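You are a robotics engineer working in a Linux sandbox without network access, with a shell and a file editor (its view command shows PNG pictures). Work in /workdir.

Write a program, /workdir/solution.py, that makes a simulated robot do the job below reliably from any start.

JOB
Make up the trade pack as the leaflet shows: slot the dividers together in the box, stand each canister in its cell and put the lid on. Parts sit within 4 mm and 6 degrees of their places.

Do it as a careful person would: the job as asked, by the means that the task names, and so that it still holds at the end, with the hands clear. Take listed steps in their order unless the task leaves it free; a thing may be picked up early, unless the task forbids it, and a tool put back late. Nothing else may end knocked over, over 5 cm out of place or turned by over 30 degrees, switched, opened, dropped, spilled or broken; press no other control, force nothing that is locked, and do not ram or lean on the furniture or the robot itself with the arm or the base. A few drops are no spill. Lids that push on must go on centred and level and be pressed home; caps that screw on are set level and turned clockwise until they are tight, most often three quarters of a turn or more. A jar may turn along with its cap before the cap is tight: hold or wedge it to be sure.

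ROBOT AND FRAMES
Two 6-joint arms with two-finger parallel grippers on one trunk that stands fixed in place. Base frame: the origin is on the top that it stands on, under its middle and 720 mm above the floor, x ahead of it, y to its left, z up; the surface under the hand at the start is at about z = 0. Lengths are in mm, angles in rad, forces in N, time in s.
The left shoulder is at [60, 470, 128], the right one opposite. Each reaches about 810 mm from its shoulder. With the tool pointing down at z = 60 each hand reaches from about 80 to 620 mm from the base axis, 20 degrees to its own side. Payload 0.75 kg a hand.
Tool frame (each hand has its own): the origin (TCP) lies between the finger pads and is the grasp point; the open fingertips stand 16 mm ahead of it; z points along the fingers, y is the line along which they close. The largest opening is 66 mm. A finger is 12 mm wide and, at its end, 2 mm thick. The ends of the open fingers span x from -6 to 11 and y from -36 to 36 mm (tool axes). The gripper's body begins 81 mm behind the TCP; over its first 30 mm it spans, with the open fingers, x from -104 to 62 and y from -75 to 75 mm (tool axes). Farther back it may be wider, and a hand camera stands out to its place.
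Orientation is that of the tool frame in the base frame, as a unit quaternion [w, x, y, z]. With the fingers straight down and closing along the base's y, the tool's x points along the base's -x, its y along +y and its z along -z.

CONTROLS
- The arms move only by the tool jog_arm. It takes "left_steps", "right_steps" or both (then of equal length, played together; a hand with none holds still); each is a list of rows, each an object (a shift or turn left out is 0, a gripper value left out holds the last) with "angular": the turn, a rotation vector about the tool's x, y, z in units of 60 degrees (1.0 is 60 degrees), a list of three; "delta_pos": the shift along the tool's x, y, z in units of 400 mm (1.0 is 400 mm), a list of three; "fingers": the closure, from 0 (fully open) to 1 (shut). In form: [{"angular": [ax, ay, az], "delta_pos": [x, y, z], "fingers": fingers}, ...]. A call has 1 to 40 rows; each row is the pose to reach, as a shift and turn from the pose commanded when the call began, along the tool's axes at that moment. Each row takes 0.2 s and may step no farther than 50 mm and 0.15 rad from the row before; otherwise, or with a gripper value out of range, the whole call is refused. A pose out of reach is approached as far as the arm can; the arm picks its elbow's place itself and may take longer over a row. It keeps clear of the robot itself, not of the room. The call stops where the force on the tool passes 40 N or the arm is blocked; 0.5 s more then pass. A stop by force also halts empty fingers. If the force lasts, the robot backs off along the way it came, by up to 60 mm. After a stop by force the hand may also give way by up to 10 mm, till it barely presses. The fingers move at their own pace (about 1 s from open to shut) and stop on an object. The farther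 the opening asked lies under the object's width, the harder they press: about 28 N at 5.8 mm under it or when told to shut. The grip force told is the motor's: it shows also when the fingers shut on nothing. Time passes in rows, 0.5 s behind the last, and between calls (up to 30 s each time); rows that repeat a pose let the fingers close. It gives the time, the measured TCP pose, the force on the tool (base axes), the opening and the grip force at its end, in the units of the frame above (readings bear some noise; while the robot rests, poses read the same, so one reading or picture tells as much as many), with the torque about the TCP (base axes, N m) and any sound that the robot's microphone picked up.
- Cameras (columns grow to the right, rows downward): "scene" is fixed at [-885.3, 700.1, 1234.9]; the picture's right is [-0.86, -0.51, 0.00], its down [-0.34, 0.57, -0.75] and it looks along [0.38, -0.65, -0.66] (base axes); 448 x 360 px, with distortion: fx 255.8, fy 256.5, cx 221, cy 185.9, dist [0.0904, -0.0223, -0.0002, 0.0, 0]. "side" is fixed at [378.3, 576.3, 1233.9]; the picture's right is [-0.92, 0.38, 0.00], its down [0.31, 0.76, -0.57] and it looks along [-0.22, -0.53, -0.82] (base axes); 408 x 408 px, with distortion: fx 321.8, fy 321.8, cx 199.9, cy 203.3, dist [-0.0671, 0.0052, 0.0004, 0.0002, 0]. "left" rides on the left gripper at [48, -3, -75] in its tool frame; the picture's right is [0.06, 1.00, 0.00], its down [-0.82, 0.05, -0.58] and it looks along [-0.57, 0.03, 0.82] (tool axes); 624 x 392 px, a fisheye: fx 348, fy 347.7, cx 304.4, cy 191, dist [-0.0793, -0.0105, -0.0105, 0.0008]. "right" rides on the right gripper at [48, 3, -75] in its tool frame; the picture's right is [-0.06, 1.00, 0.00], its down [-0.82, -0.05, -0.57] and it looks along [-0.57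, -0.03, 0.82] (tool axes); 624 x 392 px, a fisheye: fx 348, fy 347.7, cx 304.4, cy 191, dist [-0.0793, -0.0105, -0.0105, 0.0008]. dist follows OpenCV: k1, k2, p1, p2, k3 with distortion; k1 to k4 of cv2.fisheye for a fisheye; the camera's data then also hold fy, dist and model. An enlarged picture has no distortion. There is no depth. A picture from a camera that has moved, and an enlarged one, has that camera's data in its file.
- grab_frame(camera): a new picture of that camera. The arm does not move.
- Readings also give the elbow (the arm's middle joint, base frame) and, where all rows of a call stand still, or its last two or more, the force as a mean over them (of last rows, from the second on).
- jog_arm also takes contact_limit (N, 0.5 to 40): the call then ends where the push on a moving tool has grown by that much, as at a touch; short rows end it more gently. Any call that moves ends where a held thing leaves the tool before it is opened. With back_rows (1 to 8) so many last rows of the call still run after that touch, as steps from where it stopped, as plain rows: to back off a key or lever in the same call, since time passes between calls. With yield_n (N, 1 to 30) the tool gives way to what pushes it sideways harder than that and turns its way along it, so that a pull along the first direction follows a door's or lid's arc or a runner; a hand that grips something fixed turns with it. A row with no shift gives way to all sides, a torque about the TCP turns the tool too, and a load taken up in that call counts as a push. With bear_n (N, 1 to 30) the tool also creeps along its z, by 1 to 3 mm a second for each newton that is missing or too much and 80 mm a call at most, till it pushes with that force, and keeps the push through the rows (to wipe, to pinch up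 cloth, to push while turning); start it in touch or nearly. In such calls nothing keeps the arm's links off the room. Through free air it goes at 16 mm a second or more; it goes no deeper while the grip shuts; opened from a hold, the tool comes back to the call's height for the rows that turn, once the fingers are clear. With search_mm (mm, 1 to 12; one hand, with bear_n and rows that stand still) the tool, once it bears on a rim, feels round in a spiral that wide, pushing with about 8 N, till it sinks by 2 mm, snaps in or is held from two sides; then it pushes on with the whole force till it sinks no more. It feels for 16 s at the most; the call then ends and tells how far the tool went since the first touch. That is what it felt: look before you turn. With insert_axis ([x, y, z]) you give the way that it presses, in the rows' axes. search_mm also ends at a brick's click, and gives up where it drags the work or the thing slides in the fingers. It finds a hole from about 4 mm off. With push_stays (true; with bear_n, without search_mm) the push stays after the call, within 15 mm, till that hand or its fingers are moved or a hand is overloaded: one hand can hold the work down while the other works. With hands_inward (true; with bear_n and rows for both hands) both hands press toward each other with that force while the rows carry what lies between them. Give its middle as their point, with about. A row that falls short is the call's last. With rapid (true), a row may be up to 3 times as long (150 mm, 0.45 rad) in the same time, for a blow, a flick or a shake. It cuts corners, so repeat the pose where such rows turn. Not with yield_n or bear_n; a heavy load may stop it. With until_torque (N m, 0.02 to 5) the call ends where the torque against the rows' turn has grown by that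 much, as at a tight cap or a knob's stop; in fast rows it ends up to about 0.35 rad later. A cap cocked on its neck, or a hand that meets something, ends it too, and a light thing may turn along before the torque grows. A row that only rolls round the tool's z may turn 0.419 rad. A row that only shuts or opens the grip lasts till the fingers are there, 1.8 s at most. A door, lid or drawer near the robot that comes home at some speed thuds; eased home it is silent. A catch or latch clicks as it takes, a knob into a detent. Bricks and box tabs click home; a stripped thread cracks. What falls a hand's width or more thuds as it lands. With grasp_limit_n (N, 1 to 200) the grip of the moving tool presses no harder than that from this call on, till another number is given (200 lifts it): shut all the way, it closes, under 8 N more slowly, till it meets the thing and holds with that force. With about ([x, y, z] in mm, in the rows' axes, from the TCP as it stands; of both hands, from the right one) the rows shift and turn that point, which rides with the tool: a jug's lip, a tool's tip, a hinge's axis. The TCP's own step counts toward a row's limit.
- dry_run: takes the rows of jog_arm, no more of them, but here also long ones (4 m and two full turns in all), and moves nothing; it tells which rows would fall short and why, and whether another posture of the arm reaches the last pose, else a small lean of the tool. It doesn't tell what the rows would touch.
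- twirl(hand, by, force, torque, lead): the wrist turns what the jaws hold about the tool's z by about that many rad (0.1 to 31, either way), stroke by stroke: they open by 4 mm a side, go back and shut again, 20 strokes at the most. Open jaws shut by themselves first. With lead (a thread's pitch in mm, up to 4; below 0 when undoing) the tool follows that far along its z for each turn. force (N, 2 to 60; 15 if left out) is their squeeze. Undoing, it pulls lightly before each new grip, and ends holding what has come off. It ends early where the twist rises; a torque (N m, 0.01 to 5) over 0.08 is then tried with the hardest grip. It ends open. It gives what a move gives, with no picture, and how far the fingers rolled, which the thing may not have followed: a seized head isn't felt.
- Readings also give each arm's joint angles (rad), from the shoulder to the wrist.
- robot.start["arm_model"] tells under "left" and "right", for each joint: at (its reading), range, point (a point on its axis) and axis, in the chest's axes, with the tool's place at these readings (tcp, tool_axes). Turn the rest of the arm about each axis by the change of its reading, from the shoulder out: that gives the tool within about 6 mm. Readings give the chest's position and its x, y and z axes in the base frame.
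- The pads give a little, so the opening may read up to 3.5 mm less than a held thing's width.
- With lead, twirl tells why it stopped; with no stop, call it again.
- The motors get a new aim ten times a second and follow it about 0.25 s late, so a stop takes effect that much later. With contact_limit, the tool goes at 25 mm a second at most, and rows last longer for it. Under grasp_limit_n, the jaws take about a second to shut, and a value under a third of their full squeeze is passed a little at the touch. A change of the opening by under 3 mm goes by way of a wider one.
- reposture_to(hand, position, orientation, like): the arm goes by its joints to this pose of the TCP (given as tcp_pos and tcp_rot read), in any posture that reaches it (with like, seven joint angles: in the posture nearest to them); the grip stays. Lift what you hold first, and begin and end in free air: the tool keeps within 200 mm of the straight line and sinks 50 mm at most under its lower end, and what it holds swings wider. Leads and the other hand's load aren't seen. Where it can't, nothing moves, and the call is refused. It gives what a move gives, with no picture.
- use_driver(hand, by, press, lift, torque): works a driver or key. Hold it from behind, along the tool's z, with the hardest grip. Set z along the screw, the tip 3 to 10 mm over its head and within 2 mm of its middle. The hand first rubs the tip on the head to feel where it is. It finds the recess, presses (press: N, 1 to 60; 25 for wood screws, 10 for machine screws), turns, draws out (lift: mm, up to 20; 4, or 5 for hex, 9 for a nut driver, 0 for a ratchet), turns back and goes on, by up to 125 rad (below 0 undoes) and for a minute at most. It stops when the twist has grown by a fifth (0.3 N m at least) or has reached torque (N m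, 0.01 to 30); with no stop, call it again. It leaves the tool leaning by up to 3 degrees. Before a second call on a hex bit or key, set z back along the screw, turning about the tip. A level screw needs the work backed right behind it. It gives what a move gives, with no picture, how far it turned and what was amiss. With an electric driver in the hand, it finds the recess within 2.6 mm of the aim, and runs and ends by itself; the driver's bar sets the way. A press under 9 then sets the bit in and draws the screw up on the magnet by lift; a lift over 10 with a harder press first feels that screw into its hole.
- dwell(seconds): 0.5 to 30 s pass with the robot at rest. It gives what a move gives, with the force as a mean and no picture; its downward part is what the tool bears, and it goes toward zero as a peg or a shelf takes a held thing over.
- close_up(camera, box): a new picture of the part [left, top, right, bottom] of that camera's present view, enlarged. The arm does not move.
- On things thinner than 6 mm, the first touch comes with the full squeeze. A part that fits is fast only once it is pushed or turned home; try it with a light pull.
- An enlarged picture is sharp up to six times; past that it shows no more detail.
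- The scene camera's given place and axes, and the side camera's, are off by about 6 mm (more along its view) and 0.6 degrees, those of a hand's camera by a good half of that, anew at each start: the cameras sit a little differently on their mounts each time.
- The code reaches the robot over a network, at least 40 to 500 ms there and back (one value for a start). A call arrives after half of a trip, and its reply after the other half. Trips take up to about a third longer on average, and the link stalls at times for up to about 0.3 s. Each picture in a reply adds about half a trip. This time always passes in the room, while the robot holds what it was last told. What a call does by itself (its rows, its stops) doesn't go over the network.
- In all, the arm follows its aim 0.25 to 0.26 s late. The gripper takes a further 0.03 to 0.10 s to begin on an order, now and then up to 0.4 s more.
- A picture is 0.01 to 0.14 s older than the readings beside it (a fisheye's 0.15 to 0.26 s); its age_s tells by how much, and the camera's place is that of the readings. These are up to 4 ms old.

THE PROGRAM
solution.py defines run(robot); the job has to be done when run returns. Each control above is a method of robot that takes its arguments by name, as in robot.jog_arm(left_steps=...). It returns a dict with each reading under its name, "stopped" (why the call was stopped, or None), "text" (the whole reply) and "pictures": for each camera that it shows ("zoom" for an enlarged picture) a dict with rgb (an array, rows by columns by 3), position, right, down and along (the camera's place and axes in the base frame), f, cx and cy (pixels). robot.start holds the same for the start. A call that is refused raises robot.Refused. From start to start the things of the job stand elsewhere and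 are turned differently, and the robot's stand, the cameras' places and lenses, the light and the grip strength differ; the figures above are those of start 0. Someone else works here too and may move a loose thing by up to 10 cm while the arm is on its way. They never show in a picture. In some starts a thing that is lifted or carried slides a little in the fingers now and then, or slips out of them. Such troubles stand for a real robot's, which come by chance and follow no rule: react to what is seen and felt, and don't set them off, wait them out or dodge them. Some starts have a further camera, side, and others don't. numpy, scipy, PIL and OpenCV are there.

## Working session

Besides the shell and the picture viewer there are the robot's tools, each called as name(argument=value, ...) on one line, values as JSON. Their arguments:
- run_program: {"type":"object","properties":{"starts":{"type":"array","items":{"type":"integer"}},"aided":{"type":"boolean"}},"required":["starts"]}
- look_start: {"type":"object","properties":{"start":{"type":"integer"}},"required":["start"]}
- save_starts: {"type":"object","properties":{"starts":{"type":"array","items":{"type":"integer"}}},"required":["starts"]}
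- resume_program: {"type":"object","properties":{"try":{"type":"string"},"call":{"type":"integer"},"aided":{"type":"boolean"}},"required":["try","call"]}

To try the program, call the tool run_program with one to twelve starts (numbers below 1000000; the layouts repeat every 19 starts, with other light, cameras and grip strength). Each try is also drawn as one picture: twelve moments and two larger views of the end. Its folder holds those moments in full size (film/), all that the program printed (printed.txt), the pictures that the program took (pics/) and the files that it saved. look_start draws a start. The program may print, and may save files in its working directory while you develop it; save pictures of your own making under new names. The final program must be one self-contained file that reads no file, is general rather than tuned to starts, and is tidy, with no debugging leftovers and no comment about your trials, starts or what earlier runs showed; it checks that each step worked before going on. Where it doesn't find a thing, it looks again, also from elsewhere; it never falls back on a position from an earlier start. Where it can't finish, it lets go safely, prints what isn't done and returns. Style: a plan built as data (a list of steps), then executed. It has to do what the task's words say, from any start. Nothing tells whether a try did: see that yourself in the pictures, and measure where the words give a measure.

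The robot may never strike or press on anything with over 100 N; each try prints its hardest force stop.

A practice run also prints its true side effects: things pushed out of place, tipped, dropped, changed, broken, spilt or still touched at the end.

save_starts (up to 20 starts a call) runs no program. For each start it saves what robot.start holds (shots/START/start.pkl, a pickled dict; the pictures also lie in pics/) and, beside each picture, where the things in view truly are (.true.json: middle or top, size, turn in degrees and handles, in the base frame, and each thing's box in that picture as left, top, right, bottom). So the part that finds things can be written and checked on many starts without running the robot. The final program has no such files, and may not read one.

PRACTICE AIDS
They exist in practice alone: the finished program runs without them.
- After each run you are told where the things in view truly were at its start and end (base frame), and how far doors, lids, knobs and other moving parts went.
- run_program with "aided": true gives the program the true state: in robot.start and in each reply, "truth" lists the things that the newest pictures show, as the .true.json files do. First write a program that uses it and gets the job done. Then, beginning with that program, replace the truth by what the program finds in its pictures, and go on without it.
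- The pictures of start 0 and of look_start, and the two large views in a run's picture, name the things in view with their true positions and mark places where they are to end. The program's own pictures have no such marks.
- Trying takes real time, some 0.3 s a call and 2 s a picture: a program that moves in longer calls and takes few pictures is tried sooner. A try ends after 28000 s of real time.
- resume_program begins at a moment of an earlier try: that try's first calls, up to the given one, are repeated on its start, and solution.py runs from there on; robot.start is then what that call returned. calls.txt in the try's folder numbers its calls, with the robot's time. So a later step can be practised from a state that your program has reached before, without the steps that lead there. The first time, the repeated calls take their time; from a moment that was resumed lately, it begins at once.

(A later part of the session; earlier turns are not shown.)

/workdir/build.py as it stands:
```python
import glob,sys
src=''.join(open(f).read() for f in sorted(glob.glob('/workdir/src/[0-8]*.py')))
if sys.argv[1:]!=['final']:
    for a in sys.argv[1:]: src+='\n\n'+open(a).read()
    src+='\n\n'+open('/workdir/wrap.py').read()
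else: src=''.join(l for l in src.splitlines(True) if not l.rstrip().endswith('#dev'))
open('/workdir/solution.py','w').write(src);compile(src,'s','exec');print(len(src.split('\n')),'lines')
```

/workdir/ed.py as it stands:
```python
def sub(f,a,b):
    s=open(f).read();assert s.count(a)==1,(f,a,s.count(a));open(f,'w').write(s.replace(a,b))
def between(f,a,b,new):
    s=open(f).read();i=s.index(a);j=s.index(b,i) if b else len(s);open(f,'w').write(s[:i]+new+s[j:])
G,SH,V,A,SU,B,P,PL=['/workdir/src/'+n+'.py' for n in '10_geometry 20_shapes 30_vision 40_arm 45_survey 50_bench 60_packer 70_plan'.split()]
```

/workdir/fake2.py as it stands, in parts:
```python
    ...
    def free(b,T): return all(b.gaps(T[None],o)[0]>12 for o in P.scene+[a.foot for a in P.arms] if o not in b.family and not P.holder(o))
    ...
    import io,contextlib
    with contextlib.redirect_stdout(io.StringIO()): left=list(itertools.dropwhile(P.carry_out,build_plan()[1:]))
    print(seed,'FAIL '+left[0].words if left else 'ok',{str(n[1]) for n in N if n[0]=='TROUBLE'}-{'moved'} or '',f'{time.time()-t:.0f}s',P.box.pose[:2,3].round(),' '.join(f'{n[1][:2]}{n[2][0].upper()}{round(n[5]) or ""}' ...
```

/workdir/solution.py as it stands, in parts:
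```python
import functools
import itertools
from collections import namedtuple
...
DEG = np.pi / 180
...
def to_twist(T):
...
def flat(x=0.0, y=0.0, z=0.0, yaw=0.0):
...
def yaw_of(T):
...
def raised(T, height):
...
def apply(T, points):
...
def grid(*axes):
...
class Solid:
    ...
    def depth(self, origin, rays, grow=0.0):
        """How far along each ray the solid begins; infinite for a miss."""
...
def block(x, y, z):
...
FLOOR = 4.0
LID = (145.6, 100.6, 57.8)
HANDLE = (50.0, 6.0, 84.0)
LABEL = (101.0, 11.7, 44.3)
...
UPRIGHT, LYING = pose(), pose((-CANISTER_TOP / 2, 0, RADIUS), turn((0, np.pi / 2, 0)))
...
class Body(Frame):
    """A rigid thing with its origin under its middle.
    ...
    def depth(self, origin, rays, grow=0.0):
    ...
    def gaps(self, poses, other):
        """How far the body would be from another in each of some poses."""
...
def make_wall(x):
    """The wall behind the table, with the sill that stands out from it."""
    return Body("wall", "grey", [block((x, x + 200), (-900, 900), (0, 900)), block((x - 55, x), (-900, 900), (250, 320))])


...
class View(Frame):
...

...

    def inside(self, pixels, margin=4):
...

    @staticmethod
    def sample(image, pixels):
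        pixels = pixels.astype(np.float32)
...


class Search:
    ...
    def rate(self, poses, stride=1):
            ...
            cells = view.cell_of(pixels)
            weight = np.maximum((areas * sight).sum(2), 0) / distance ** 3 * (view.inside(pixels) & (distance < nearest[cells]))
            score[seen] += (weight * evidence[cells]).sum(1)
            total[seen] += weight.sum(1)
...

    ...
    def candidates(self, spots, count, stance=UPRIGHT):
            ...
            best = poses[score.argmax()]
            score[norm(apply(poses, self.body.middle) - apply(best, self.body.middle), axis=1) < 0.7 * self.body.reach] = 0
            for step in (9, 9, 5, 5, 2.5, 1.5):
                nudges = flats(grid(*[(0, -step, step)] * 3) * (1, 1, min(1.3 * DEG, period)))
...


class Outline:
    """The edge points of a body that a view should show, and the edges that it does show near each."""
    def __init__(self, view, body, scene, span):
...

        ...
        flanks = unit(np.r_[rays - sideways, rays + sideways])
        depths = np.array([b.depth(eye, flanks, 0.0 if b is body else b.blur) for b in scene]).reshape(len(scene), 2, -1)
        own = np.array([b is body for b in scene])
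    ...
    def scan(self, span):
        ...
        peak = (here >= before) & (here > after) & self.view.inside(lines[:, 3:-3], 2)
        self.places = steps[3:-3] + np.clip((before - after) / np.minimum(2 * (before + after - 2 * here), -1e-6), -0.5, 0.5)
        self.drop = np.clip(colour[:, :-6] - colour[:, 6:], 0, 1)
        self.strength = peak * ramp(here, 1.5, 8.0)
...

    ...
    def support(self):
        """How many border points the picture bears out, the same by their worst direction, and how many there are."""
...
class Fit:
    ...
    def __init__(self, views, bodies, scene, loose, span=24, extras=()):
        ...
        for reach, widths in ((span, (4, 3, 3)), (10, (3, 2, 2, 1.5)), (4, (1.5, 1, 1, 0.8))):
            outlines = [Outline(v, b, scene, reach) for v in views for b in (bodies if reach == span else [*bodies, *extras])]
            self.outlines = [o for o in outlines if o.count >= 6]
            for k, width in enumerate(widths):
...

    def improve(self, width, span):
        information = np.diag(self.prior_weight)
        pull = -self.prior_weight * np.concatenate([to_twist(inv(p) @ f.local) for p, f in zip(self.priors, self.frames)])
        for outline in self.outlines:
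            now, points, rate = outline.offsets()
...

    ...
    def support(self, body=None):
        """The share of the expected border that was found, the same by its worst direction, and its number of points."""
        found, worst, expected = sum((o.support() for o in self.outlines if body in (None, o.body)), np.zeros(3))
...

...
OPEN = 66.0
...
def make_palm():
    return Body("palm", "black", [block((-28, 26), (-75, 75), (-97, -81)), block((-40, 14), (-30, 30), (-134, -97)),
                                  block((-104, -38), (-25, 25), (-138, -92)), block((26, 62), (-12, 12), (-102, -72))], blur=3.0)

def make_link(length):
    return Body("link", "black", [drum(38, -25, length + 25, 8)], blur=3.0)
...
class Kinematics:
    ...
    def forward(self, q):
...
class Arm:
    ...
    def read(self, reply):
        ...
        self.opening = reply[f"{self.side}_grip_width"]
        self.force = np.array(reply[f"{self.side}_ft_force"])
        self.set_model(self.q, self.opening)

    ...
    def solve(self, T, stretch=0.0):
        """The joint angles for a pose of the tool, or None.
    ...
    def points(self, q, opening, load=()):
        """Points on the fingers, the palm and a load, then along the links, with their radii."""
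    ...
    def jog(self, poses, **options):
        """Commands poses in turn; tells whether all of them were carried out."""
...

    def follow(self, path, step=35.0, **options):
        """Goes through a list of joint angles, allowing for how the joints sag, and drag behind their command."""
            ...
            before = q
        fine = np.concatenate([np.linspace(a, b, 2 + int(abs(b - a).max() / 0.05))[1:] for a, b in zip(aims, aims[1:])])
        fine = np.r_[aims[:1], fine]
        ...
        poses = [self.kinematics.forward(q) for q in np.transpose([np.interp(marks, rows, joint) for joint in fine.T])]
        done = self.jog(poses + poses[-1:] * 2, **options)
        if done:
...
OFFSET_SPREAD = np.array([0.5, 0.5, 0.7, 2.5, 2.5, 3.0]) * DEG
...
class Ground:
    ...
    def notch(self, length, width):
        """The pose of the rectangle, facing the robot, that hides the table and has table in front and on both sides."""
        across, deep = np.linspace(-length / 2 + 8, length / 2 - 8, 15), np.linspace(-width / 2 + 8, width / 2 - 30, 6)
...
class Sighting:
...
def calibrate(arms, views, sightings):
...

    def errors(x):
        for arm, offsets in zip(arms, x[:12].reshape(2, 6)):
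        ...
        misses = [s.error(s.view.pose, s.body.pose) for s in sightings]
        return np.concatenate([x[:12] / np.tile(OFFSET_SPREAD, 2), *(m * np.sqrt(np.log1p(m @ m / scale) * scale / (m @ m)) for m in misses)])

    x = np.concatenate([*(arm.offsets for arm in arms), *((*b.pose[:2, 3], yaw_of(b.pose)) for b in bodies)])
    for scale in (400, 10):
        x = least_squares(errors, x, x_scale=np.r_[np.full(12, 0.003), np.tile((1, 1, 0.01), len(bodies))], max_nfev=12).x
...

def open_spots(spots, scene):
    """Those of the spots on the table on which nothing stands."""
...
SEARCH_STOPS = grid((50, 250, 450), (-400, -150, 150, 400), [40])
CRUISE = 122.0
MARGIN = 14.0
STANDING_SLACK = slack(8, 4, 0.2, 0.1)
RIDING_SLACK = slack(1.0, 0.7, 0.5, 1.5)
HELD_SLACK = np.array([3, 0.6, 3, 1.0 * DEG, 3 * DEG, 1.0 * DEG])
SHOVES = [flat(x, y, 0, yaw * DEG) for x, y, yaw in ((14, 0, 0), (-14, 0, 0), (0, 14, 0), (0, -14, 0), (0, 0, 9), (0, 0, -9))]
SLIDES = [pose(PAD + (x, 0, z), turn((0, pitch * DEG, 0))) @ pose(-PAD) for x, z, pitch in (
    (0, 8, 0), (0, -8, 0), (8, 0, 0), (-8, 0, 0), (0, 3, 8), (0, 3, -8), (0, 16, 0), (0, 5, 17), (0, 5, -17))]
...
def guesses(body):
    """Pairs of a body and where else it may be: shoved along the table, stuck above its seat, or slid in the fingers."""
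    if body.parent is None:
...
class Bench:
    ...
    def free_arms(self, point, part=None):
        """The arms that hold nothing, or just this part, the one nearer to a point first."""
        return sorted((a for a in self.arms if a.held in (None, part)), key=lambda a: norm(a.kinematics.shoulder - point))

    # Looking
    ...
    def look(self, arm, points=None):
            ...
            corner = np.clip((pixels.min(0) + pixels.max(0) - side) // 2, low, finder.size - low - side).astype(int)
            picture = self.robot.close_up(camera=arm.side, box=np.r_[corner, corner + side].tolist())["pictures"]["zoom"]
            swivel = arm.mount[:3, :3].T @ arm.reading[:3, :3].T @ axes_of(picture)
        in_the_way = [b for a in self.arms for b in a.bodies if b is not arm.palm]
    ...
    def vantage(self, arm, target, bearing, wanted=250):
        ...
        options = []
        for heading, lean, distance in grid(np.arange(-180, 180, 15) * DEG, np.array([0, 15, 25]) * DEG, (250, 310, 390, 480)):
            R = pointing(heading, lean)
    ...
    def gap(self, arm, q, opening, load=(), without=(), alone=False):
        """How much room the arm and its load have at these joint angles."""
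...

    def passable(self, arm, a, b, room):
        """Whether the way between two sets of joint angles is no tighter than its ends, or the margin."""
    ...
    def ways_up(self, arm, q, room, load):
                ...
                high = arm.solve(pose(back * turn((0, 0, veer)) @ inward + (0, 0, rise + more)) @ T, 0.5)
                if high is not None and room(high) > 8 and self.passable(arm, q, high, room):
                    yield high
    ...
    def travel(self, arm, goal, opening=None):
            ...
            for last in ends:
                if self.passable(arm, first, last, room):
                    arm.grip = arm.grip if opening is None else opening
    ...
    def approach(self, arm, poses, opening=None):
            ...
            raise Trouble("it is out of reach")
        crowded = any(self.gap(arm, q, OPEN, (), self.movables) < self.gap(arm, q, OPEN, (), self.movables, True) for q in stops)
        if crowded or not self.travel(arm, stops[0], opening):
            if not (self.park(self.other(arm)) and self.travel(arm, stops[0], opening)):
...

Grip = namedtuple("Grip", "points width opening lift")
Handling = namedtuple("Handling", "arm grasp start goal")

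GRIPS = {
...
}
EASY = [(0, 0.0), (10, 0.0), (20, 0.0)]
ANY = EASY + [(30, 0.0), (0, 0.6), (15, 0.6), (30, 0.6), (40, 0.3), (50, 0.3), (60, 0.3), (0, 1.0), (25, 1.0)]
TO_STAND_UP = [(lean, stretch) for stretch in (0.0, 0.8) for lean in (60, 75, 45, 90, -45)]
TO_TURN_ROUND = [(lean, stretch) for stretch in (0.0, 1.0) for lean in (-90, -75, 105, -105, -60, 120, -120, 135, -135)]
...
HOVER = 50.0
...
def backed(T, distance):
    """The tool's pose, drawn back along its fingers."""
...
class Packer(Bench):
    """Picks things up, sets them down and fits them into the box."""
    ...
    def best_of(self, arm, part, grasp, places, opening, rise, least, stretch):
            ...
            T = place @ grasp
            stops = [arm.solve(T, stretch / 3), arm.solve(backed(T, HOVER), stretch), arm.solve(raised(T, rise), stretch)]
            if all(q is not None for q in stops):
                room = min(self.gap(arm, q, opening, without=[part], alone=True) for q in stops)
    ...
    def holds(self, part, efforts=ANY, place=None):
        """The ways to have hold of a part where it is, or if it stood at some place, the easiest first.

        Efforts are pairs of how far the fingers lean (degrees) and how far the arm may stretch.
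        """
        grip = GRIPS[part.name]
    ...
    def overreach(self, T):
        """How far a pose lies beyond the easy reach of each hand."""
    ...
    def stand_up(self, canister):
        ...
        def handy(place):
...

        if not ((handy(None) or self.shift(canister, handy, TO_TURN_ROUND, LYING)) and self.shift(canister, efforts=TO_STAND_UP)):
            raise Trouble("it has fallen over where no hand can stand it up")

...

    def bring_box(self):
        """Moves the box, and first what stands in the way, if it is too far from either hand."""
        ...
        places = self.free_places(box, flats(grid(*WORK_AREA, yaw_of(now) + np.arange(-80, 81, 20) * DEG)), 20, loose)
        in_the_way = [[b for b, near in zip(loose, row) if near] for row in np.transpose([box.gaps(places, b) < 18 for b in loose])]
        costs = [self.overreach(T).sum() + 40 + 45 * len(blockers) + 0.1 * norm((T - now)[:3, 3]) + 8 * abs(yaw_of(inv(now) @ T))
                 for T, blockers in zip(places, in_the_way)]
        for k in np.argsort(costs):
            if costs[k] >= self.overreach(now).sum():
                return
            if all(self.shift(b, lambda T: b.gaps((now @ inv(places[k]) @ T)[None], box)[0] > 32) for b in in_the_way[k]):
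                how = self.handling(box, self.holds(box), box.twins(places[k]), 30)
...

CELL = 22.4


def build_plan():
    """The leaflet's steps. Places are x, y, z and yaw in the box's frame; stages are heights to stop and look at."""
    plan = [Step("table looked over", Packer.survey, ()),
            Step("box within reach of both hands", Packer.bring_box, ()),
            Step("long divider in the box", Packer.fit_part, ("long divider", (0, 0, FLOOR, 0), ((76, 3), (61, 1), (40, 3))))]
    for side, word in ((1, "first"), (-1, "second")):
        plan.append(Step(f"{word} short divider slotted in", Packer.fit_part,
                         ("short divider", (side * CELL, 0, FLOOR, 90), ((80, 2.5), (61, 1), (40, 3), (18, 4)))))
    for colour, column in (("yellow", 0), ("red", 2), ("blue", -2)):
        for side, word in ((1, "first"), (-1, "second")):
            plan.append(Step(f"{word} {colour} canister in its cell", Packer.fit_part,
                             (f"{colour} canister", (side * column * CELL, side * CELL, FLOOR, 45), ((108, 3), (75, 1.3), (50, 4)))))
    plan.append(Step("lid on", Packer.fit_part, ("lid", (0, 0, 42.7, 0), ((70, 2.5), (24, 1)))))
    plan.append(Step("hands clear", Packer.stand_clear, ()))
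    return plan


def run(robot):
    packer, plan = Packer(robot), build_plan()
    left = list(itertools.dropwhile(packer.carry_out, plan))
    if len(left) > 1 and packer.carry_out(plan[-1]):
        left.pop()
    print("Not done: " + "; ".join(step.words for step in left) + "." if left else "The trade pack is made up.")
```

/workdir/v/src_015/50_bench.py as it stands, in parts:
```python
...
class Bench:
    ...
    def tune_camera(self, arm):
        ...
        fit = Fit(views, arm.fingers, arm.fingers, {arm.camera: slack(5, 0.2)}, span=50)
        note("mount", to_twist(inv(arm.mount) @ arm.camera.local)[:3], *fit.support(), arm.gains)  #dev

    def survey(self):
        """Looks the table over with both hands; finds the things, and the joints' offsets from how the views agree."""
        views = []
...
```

```bash
cd /workdir && export OMP_NUM_THREADS=1 OPENBLAS_NUM_THREADS=1; cat > e9.py <<'EOF'
from ed import *
sub(G,'import functools\n','''"""Makes up the trade pack: dividers slotted together in the box, a canister in each cell, and the lid on.

The hands' cameras look the table over, and models of the things are fitted to the edges in their pictures.
One hand then takes each part to the box and lowers it by stages while the other watches from the side.
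Every grasp and every placing is checked; after a setback the robot looks again and repeats the step.
The plan itself is at the end of the file.
"""

import functools
''')
sub(SH,'''    return Body("wall", "grey", [block((x, x + 200), (-900, 900), (0, 900)), block((x - 55, x), (-900, 900), (250, 320))])
''','''    span = (-900, 900)
    return Body("wall", "grey", [block((x, x + 200), span, (0, 900)), block((x - 55, x), span, (250, 320))])
''')
sub(V,'''            weight = np.maximum((areas * sight).sum(2), 0) / distance ** 3 * (view.inside(pixels) & (distance < nearest[cells]))
''','''            visible = view.inside(pixels) & (distance < nearest[cells])
            weight = np.maximum((areas * sight).sum(2), 0) / distance ** 3 * visible
''')
sub(V,'''            score[norm(apply(poses, self.body.middle) - apply(best, self.body.middle), axis=1) < 0.7 * self.body.reach] = 0
''','''            apart = norm(apply(poses, self.body.middle) - apply(best, self.body.middle), axis=1)
            score[apart < 0.7 * self.body.reach] = 0
''')
sub(V,'''np.array([b.depth(eye, flanks, 0.0 if b is body else b.blur) for b in scene]).reshape(len(scene), 2, -1)''',
'''np.array([b.depth(eye, flanks, 0.0 if b is body else b.blur).reshape(2, -1) for b in scene])''')
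sub(V,'''        self.places = steps[3:-3] + np.clip((before - after) / np.minimum(2 * (before + after - 2 * here), -1e-6), -0.5, 0.5)
''','''        bend = np.minimum(2 * (before + after - 2 * here), -1e-6)
        self.places = steps[3:-3] + np.clip((before - after) / bend, -0.5, 0.5)
''')
sub(V,'''            outlines = [Outline(v, b, scene, reach) for v in views for b in (bodies if reach == span else [*bodies, *extras])]
''','''            fitted = bodies if reach == span else [*bodies, *extras]
            outlines = [Outline(view, body, scene, reach) for view in views for body in fitted]
''')
sub(V,'''        pull = -self.prior_weight * np.concatenate([to_twist(inv(p) @ f.local) for p, f in zip(self.priors, self.frames)])
''','''        strayed = [to_twist(inv(prior) @ frame.local) for prior, frame in zip(self.priors, self.frames)]
        pull = -self.prior_weight * np.concatenate(strayed)
''')
sub(V,'The share of the expected border that was found, the same by its worst direction, and its number of points.','The share of the border that was found, the same by its worst direction, and its number of points.')
between(A,'''    return Body("palm"''','''def make_link''','''    blocks = [block((-28, 26), (-75, 75), (-97, -81)), block((-40, 14), (-30, 30), (-134, -97)),
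              block((-104, -38), (-25, 25), (-138, -92)), block((26, 62), (-12, 12), (-102, -72))]
    return Body("palm", "black", blocks, blur=3.0)


''')
between(A,'''        fine = np.concatenate([np.linspace(a, b, 2 +''','''        done = self.jog(poses''','''        poses = self.paced(aims, step)
''')
sub(A,'''    def follow(self''','''    def paced(self, aims, step):
        """A pose for each row on the way through some joint angles, easing in and out, at most step mm apart."""
        legs = [np.linspace(a, b, 2 + int(abs(b - a).max() / 0.05))[1:] for a, b in zip(aims, aims[1:])]
        fine = np.concatenate([aims[:1], *legs])
        poses = [self.kinematics.forward(q) for q in fine]
        twists = np.array([to_twist(inv(a) @ b) for a, b in zip(poses, poses[1:])])
        lengths = np.maximum(norm(twists[:, :3], axis=1) / step, norm(twists[:, 3:], axis=1) / 0.135)
        rows = np.r_[0, np.cumsum(lengths + 1e-9)]
        pace = np.ones(int(rows[-1]) + 1)
        if rows[-1] > 1.5:
            pace = np.r_[0.4, 0.8, np.ones(int(np.ceil(rows[-1] - 2.2))), 0.7, 0.3]
        marks = np.cumsum(pace) / pace.sum() * rows[-1]
        return [self.kinematics.forward(q) for q in np.transpose([np.interp(marks, rows, joint) for joint in fine.T])]

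    def follow(self''')
sub(A,'''_ft_force"])
''','''_ft_force"])  #dev
''')
sub(SU,'The pose of the rectangle, facing the robot, that hides the table and has table in front and on both sides.','The pose of the rectangle, facing the robot, that hides the table and has table before and beside it.')
sub(SU,'''        return np.concatenate([x[:12] / np.tile(OFFSET_SPREAD, 2), *(m * np.sqrt(np.log1p(m @ m / scale) * scale / (m @ m)) for m in misses)])
''','''        softened = [m * np.sqrt(np.log1p(m @ m / scale) * scale / (m @ m)) for m in misses]
        return np.concatenate([x[:12] / np.tile(OFFSET_SPREAD, 2), *softened])
''')
sub(SU,'    def errors(x):','    def errors(x, scale):')
between(SU,'    for scale in (400, 10):','def open_spots','''    units = np.r_[np.full(12, 0.003), np.tile((1, 1, 0.01), len(bodies))]
    for scale in (400, 10):
        x = least_squares(errors, x, x_scale=units, max_nfev=12, args=(scale,)).x
    errors(x, scale)


''')
sub(B,'''SHOVES = [flat(x, y, 0, yaw * DEG) for x, y, yaw in ((14''','''SHOVES = [flat(x, y, 0, yaw * DEG) for x, y, yaw in (
    (14''')
sub(B,'Pairs of a body and where else it may be: shoved along the table, stuck above its seat, or slid in the fingers.','Pairs of a body and where else it may be: shoved aside, slid in the fingers, or stuck above its seat.')
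sub(B,'''        return sorted((a for a in self.arms if a.held in (None, part)), key=lambda a: norm(a.kinematics.shoulder - point))
''','''        arms = [arm for arm in self.arms if arm.held in (None, part)]
        return sorted(arms, key=lambda arm: norm(arm.kinematics.shoulder - point))
''')
sub(B,'''            picture = self.robot.close_up(camera=arm.side, box=np.r_[corner, corner + side].tolist())["pictures"]["zoom"]
''','''            box = np.r_[corner, corner + side].tolist()
            picture = self.robot.close_up(camera=arm.side, box=box)["pictures"]["zoom"]
''')
sub(B,'''grid(np.arange(-180, 180, 15) * DEG, np.array([0, 15, 25]) * DEG, (250, 310, 390, 480)):''','VANTAGES:')
sub(B,'''CRUISE = 122.0
MARGIN = 14.0
''','''VANTAGES = grid(np.arange(-180, 180, 15) * DEG, np.array([0, 15, 25]) * DEG, (250, 310, 390, 480))
CRUISE = 122.0  # at this height a hand and its load pass over all that stands on the table
MARGIN = 14.0
''')
sub(B,'''        crowded = any(self.gap(arm, q, OPEN, (), self.movables) < self.gap(arm, q, OPEN, (), self.movables, True) for q in stops)
''','''        room = functools.partial(self.gap, arm, opening=OPEN, without=self.movables)
        crowded = any(room(q) < room(q, alone=True) for q in stops)
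''')
sub(B,'''    def passable(self, arm, a, b, room):''','''    @staticmethod
    def passable(a, b, room):''')
sub(B,'self.passable(arm, q, high','self.passable(q, high');sub(B,'self.passable(arm, first','self.passable(first')
sub(B,'''*fit.support(), arm.gains)  #dev
''','''*fit.support(), arm.gains)  #dev
        if fit.support()[0] < 0.3:
            arm.camera.local = arm.mount
''')
sub(P,'''            stops = [arm.solve(T, stretch / 3), arm.solve(backed(T, HOVER), stretch), arm.solve(raised(T, rise), stretch)]
''','''            stops = [arm.solve(T, stretch / 3), *(arm.solve(U, stretch) for U in (backed(T, HOVER), raised(T, rise)))]
''')
sub(P,'''        if not ((handy(None) or self.shift(canister, handy, TO_TURN_ROUND, LYING)) and self.shift(canister, efforts=TO_STAND_UP)):
''','''        ready = handy(canister.pose) or self.shift(canister, handy, TO_TURN_ROUND, LYING)
        if not (ready and self.shift(canister, efforts=TO_STAND_UP)):
''')
between(P,'''        in_the_way = [[b for''','''        for k in np.argsort(costs):''','''        crowding = np.transpose([box.gaps(places, body) < 18 for body in loose])
        in_the_way = [list(itertools.compress(loose, row)) for row in crowding]
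        efforts = [40 + 0.1 * norm((T - now)[:3, 3]) + 8 * abs(yaw_of(inv(now) @ T)) for T in places]
        costs = [self.overreach(T).sum() + efforts[k] + 45 * len(in_the_way[k]) for k, T in enumerate(places)]
''')
sub(P,'''all(self.shift(b, lambda T: b.gaps((now @ inv(places[k]) @ T)[None], box)[0] > 32) for b in in_the_way[k])''','all(self.make_room(places[k], body) for body in in_the_way[k])')
sub(P,'''    def bring_box(self):''','''    def make_room(self, place, body):
        """Moves a body away from the place that the box is to have; tells whether it could."""
        back = self.box.pose @ inv(place)
        return self.shift(body, lambda T: body.gaps((back @ T)[None], self.box)[0] > 32)

    def bring_box(self):''')
sub(P,'''Grip = namedtuple("Grip", "points width opening lift")
Handling = namedtuple("Handling", "arm grasp start goal")
''','''# Where a part may be pinched, its width there, the opening to come with, and how far to lift it free.
Grip = namedtuple("Grip", "points width opening lift")
# The arm, the tool's pose in the part's frame, and the part's poses before and after.
Handling = namedtuple("Handling", "arm grasp start goal")
''')
sub(P,'''EASY = [''','''# Efforts: how far the fingers lean from the part's axis (degrees), and how far the arm may stretch (0 to 1).
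EASY = [''')
sub(P,''' the easiest first.

        Efforts are pairs of how far the fingers lean (degrees) and how far the arm may stretch.
        """''',''' the easiest first."""''')
between(PL,'CELL = 22.4',None,'''CELL = 22.4

# Heights above its seat at which a part stops on the way down, each with how far it may be off there.
LONG_STAGES = ((76, 3), (61, 1), (40, 3))
SHORT_STAGES = ((80, 2.5), (61, 1), (40, 3), (18, 4))
CANISTER_STAGES = ((108, 3), (75, 1.3), (50, 4))
LID_STAGES = ((70, 2.5), (24, 1))


def fitting(words, name, place, stages):
    return Step(words, Packer.fit_part, (name, place, stages))


# In the leaflet's order. Places are x, y, z and yaw (degrees) in the box's frame, with x along its length.
PLAN = [
    Step("look the table over", Packer.survey, ()),
    Step("bring the box within reach of both hands", Packer.bring_box, ()),
    fitting("put the long divider in the box", "long divider", (0, 0, FLOOR, 0), LONG_STAGES),
    fitting("slot in the first short divider", "short divider", (CELL, 0, FLOOR, 90), SHORT_STAGES),
    fitting("slot in the second short divider", "short divider", (-CELL, 0, FLOOR, 90), SHORT_STAGES),
    fitting("pack the first yellow canister", "yellow canister", (0, CELL, FLOOR, 45), CANISTER_STAGES),
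    fitting("pack the second yellow canister", "yellow canister", (0, -CELL, FLOOR, 45), CANISTER_STAGES),
    fitting("pack the first red canister", "red canister", (2 * CELL, CELL, FLOOR, 45), CANISTER_STAGES),
    fitting("pack the second red canister", "red canister", (-2 * CELL, -CELL, FLOOR, 45), CANISTER_STAGES),
    fitting("pack the first blue canister", "blue canister", (-2 * CELL, CELL, FLOOR, 45), CANISTER_STAGES),
    fitting("pack the second blue canister", "blue canister", (2 * CELL, -CELL, FLOOR, 45), CANISTER_STAGES),
    fitting("put the lid on", "lid", (0, 0, LID_SEAT, 0), LID_STAGES),
    Step("take the hands clear", Packer.stand_clear, ()),
]


def run(robot):
    packer = Packer(robot)
    undone = list(PLAN)
    while undone and packer.carry_out(undone[0]):
        undone.pop(0)
    if len(undone) > 1 and packer.carry_out(undone[-1]):
        undone.pop()
    print(f"Not done: {'; '.join(step.words for step in undone)}." if undone else "The trade pack is made up.")
''')
sub(SH,'''HANDLE = ''','''LID_SEAT = 42.7
HANDLE = ''')
EOF
python3 e9.py && sed -i 's/build_plan()/PLAN/' fake.py fake2.py && python3 build.py final && awk 'length>120' solution.py; (timeout 500 python3 fake.py 0 8 14 $(seq 20 2 40) > v/f1.txt 2>&1 & timeout 500 python3 fake.py 1 7 13 $(seq 19 2 39) > v/f2.txt 2>&1; wait); cat v/f1.txt v/f2.txt | cut -c1-110 | grep -v "^[2-4][0-9] ok"; cat v/f1.txt v/f2.txt | wc -l; python3 sim.py 95 | cut -c1-120
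```

```text
1785 lines
0 ok 19s rows 1446 box [170.  20.] -87 boL loL shL shL yeR yeR reR reR10 blR10 blR10 liL
8 ok 20s rows 1551 box [251.   0.] -18 blR boL loL shL shL yeR yeR reR reR blR blR liR
14 ok 17s rows 1593 box [169. -60.] 134 boR loL shL shL yeR yeR reR reR blR blR liR30 liR
1 ok 18s rows 1571 box [170.  40.] 51 boR loL shL shL yeL yeR reL reR blR blR10 liR30 liR
7 ok 22s rows 1416 box [173.  36.] 89 loL shL shL yeR yeR reL reR blR blR60 blR20 liR
13 ok 18s rows 1502 box [250.  -0.] -8 blL boL loL shL shL yeL yeR reR10 reR blR blR liR
19 ok 13s rows 1461 box [170.  21.] -155 boL loL shL shL yeR yeR reR reR10 blR blR liL
28
95 13 [] box 1,2|rac 1,3|lon 1,3|sho 1,3|sho 1,3|red 2,2|red 3,2|blu 2,1|blu 3,3|yel 2,1|yel 3,2|lid 2,3
```

```bash
cd /workdir && wc -l solution.py && md5sum solution.py && head -40 solution.py && grep -n "open(\|pickle\|truth" solution.py | head
```

```text
1784 solution.py
1c0d0b677016cad520751727df791eaf  solution.py
"""Makes up the trade pack: dividers slotted together in the box, a canister in each cell, and the lid on.

The hands' cameras look the table over, and models of the things are fitted to the edges in their pictures.
One hand then takes each part to the box and lowers it by stages while the other watches from the side.
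Every grasp and every placing is checked; after a setback the robot looks again and repeats the step.
The plan itself is at the end of the file.
"""

import functools
import itertools
from collections import namedtuple

import cv2
import numpy as np
from numpy.linalg import inv, norm
from scipy.optimize import least_squares
from scipy.spatial import ConvexHull
from scipy.spatial.distance import cdist
from scipy.spatial.transform import Rotation


# ---------------------------------------------------------------- poses (4 x 4, mm)

DEG = np.pi / 180


def pose(position=(0, 0, 0), rotation=None):
    T = np.eye(4)
    T[:3, 3] = position
    if rotation is not None:
        T[:3, :3] = rotation
    return T


def turn(vector):
    return cv2.Rodrigues(np.asarray(vector, float))[0]


def turn_vector(R):
    return Rotation.from_matrix(R).as_rotvec()
```

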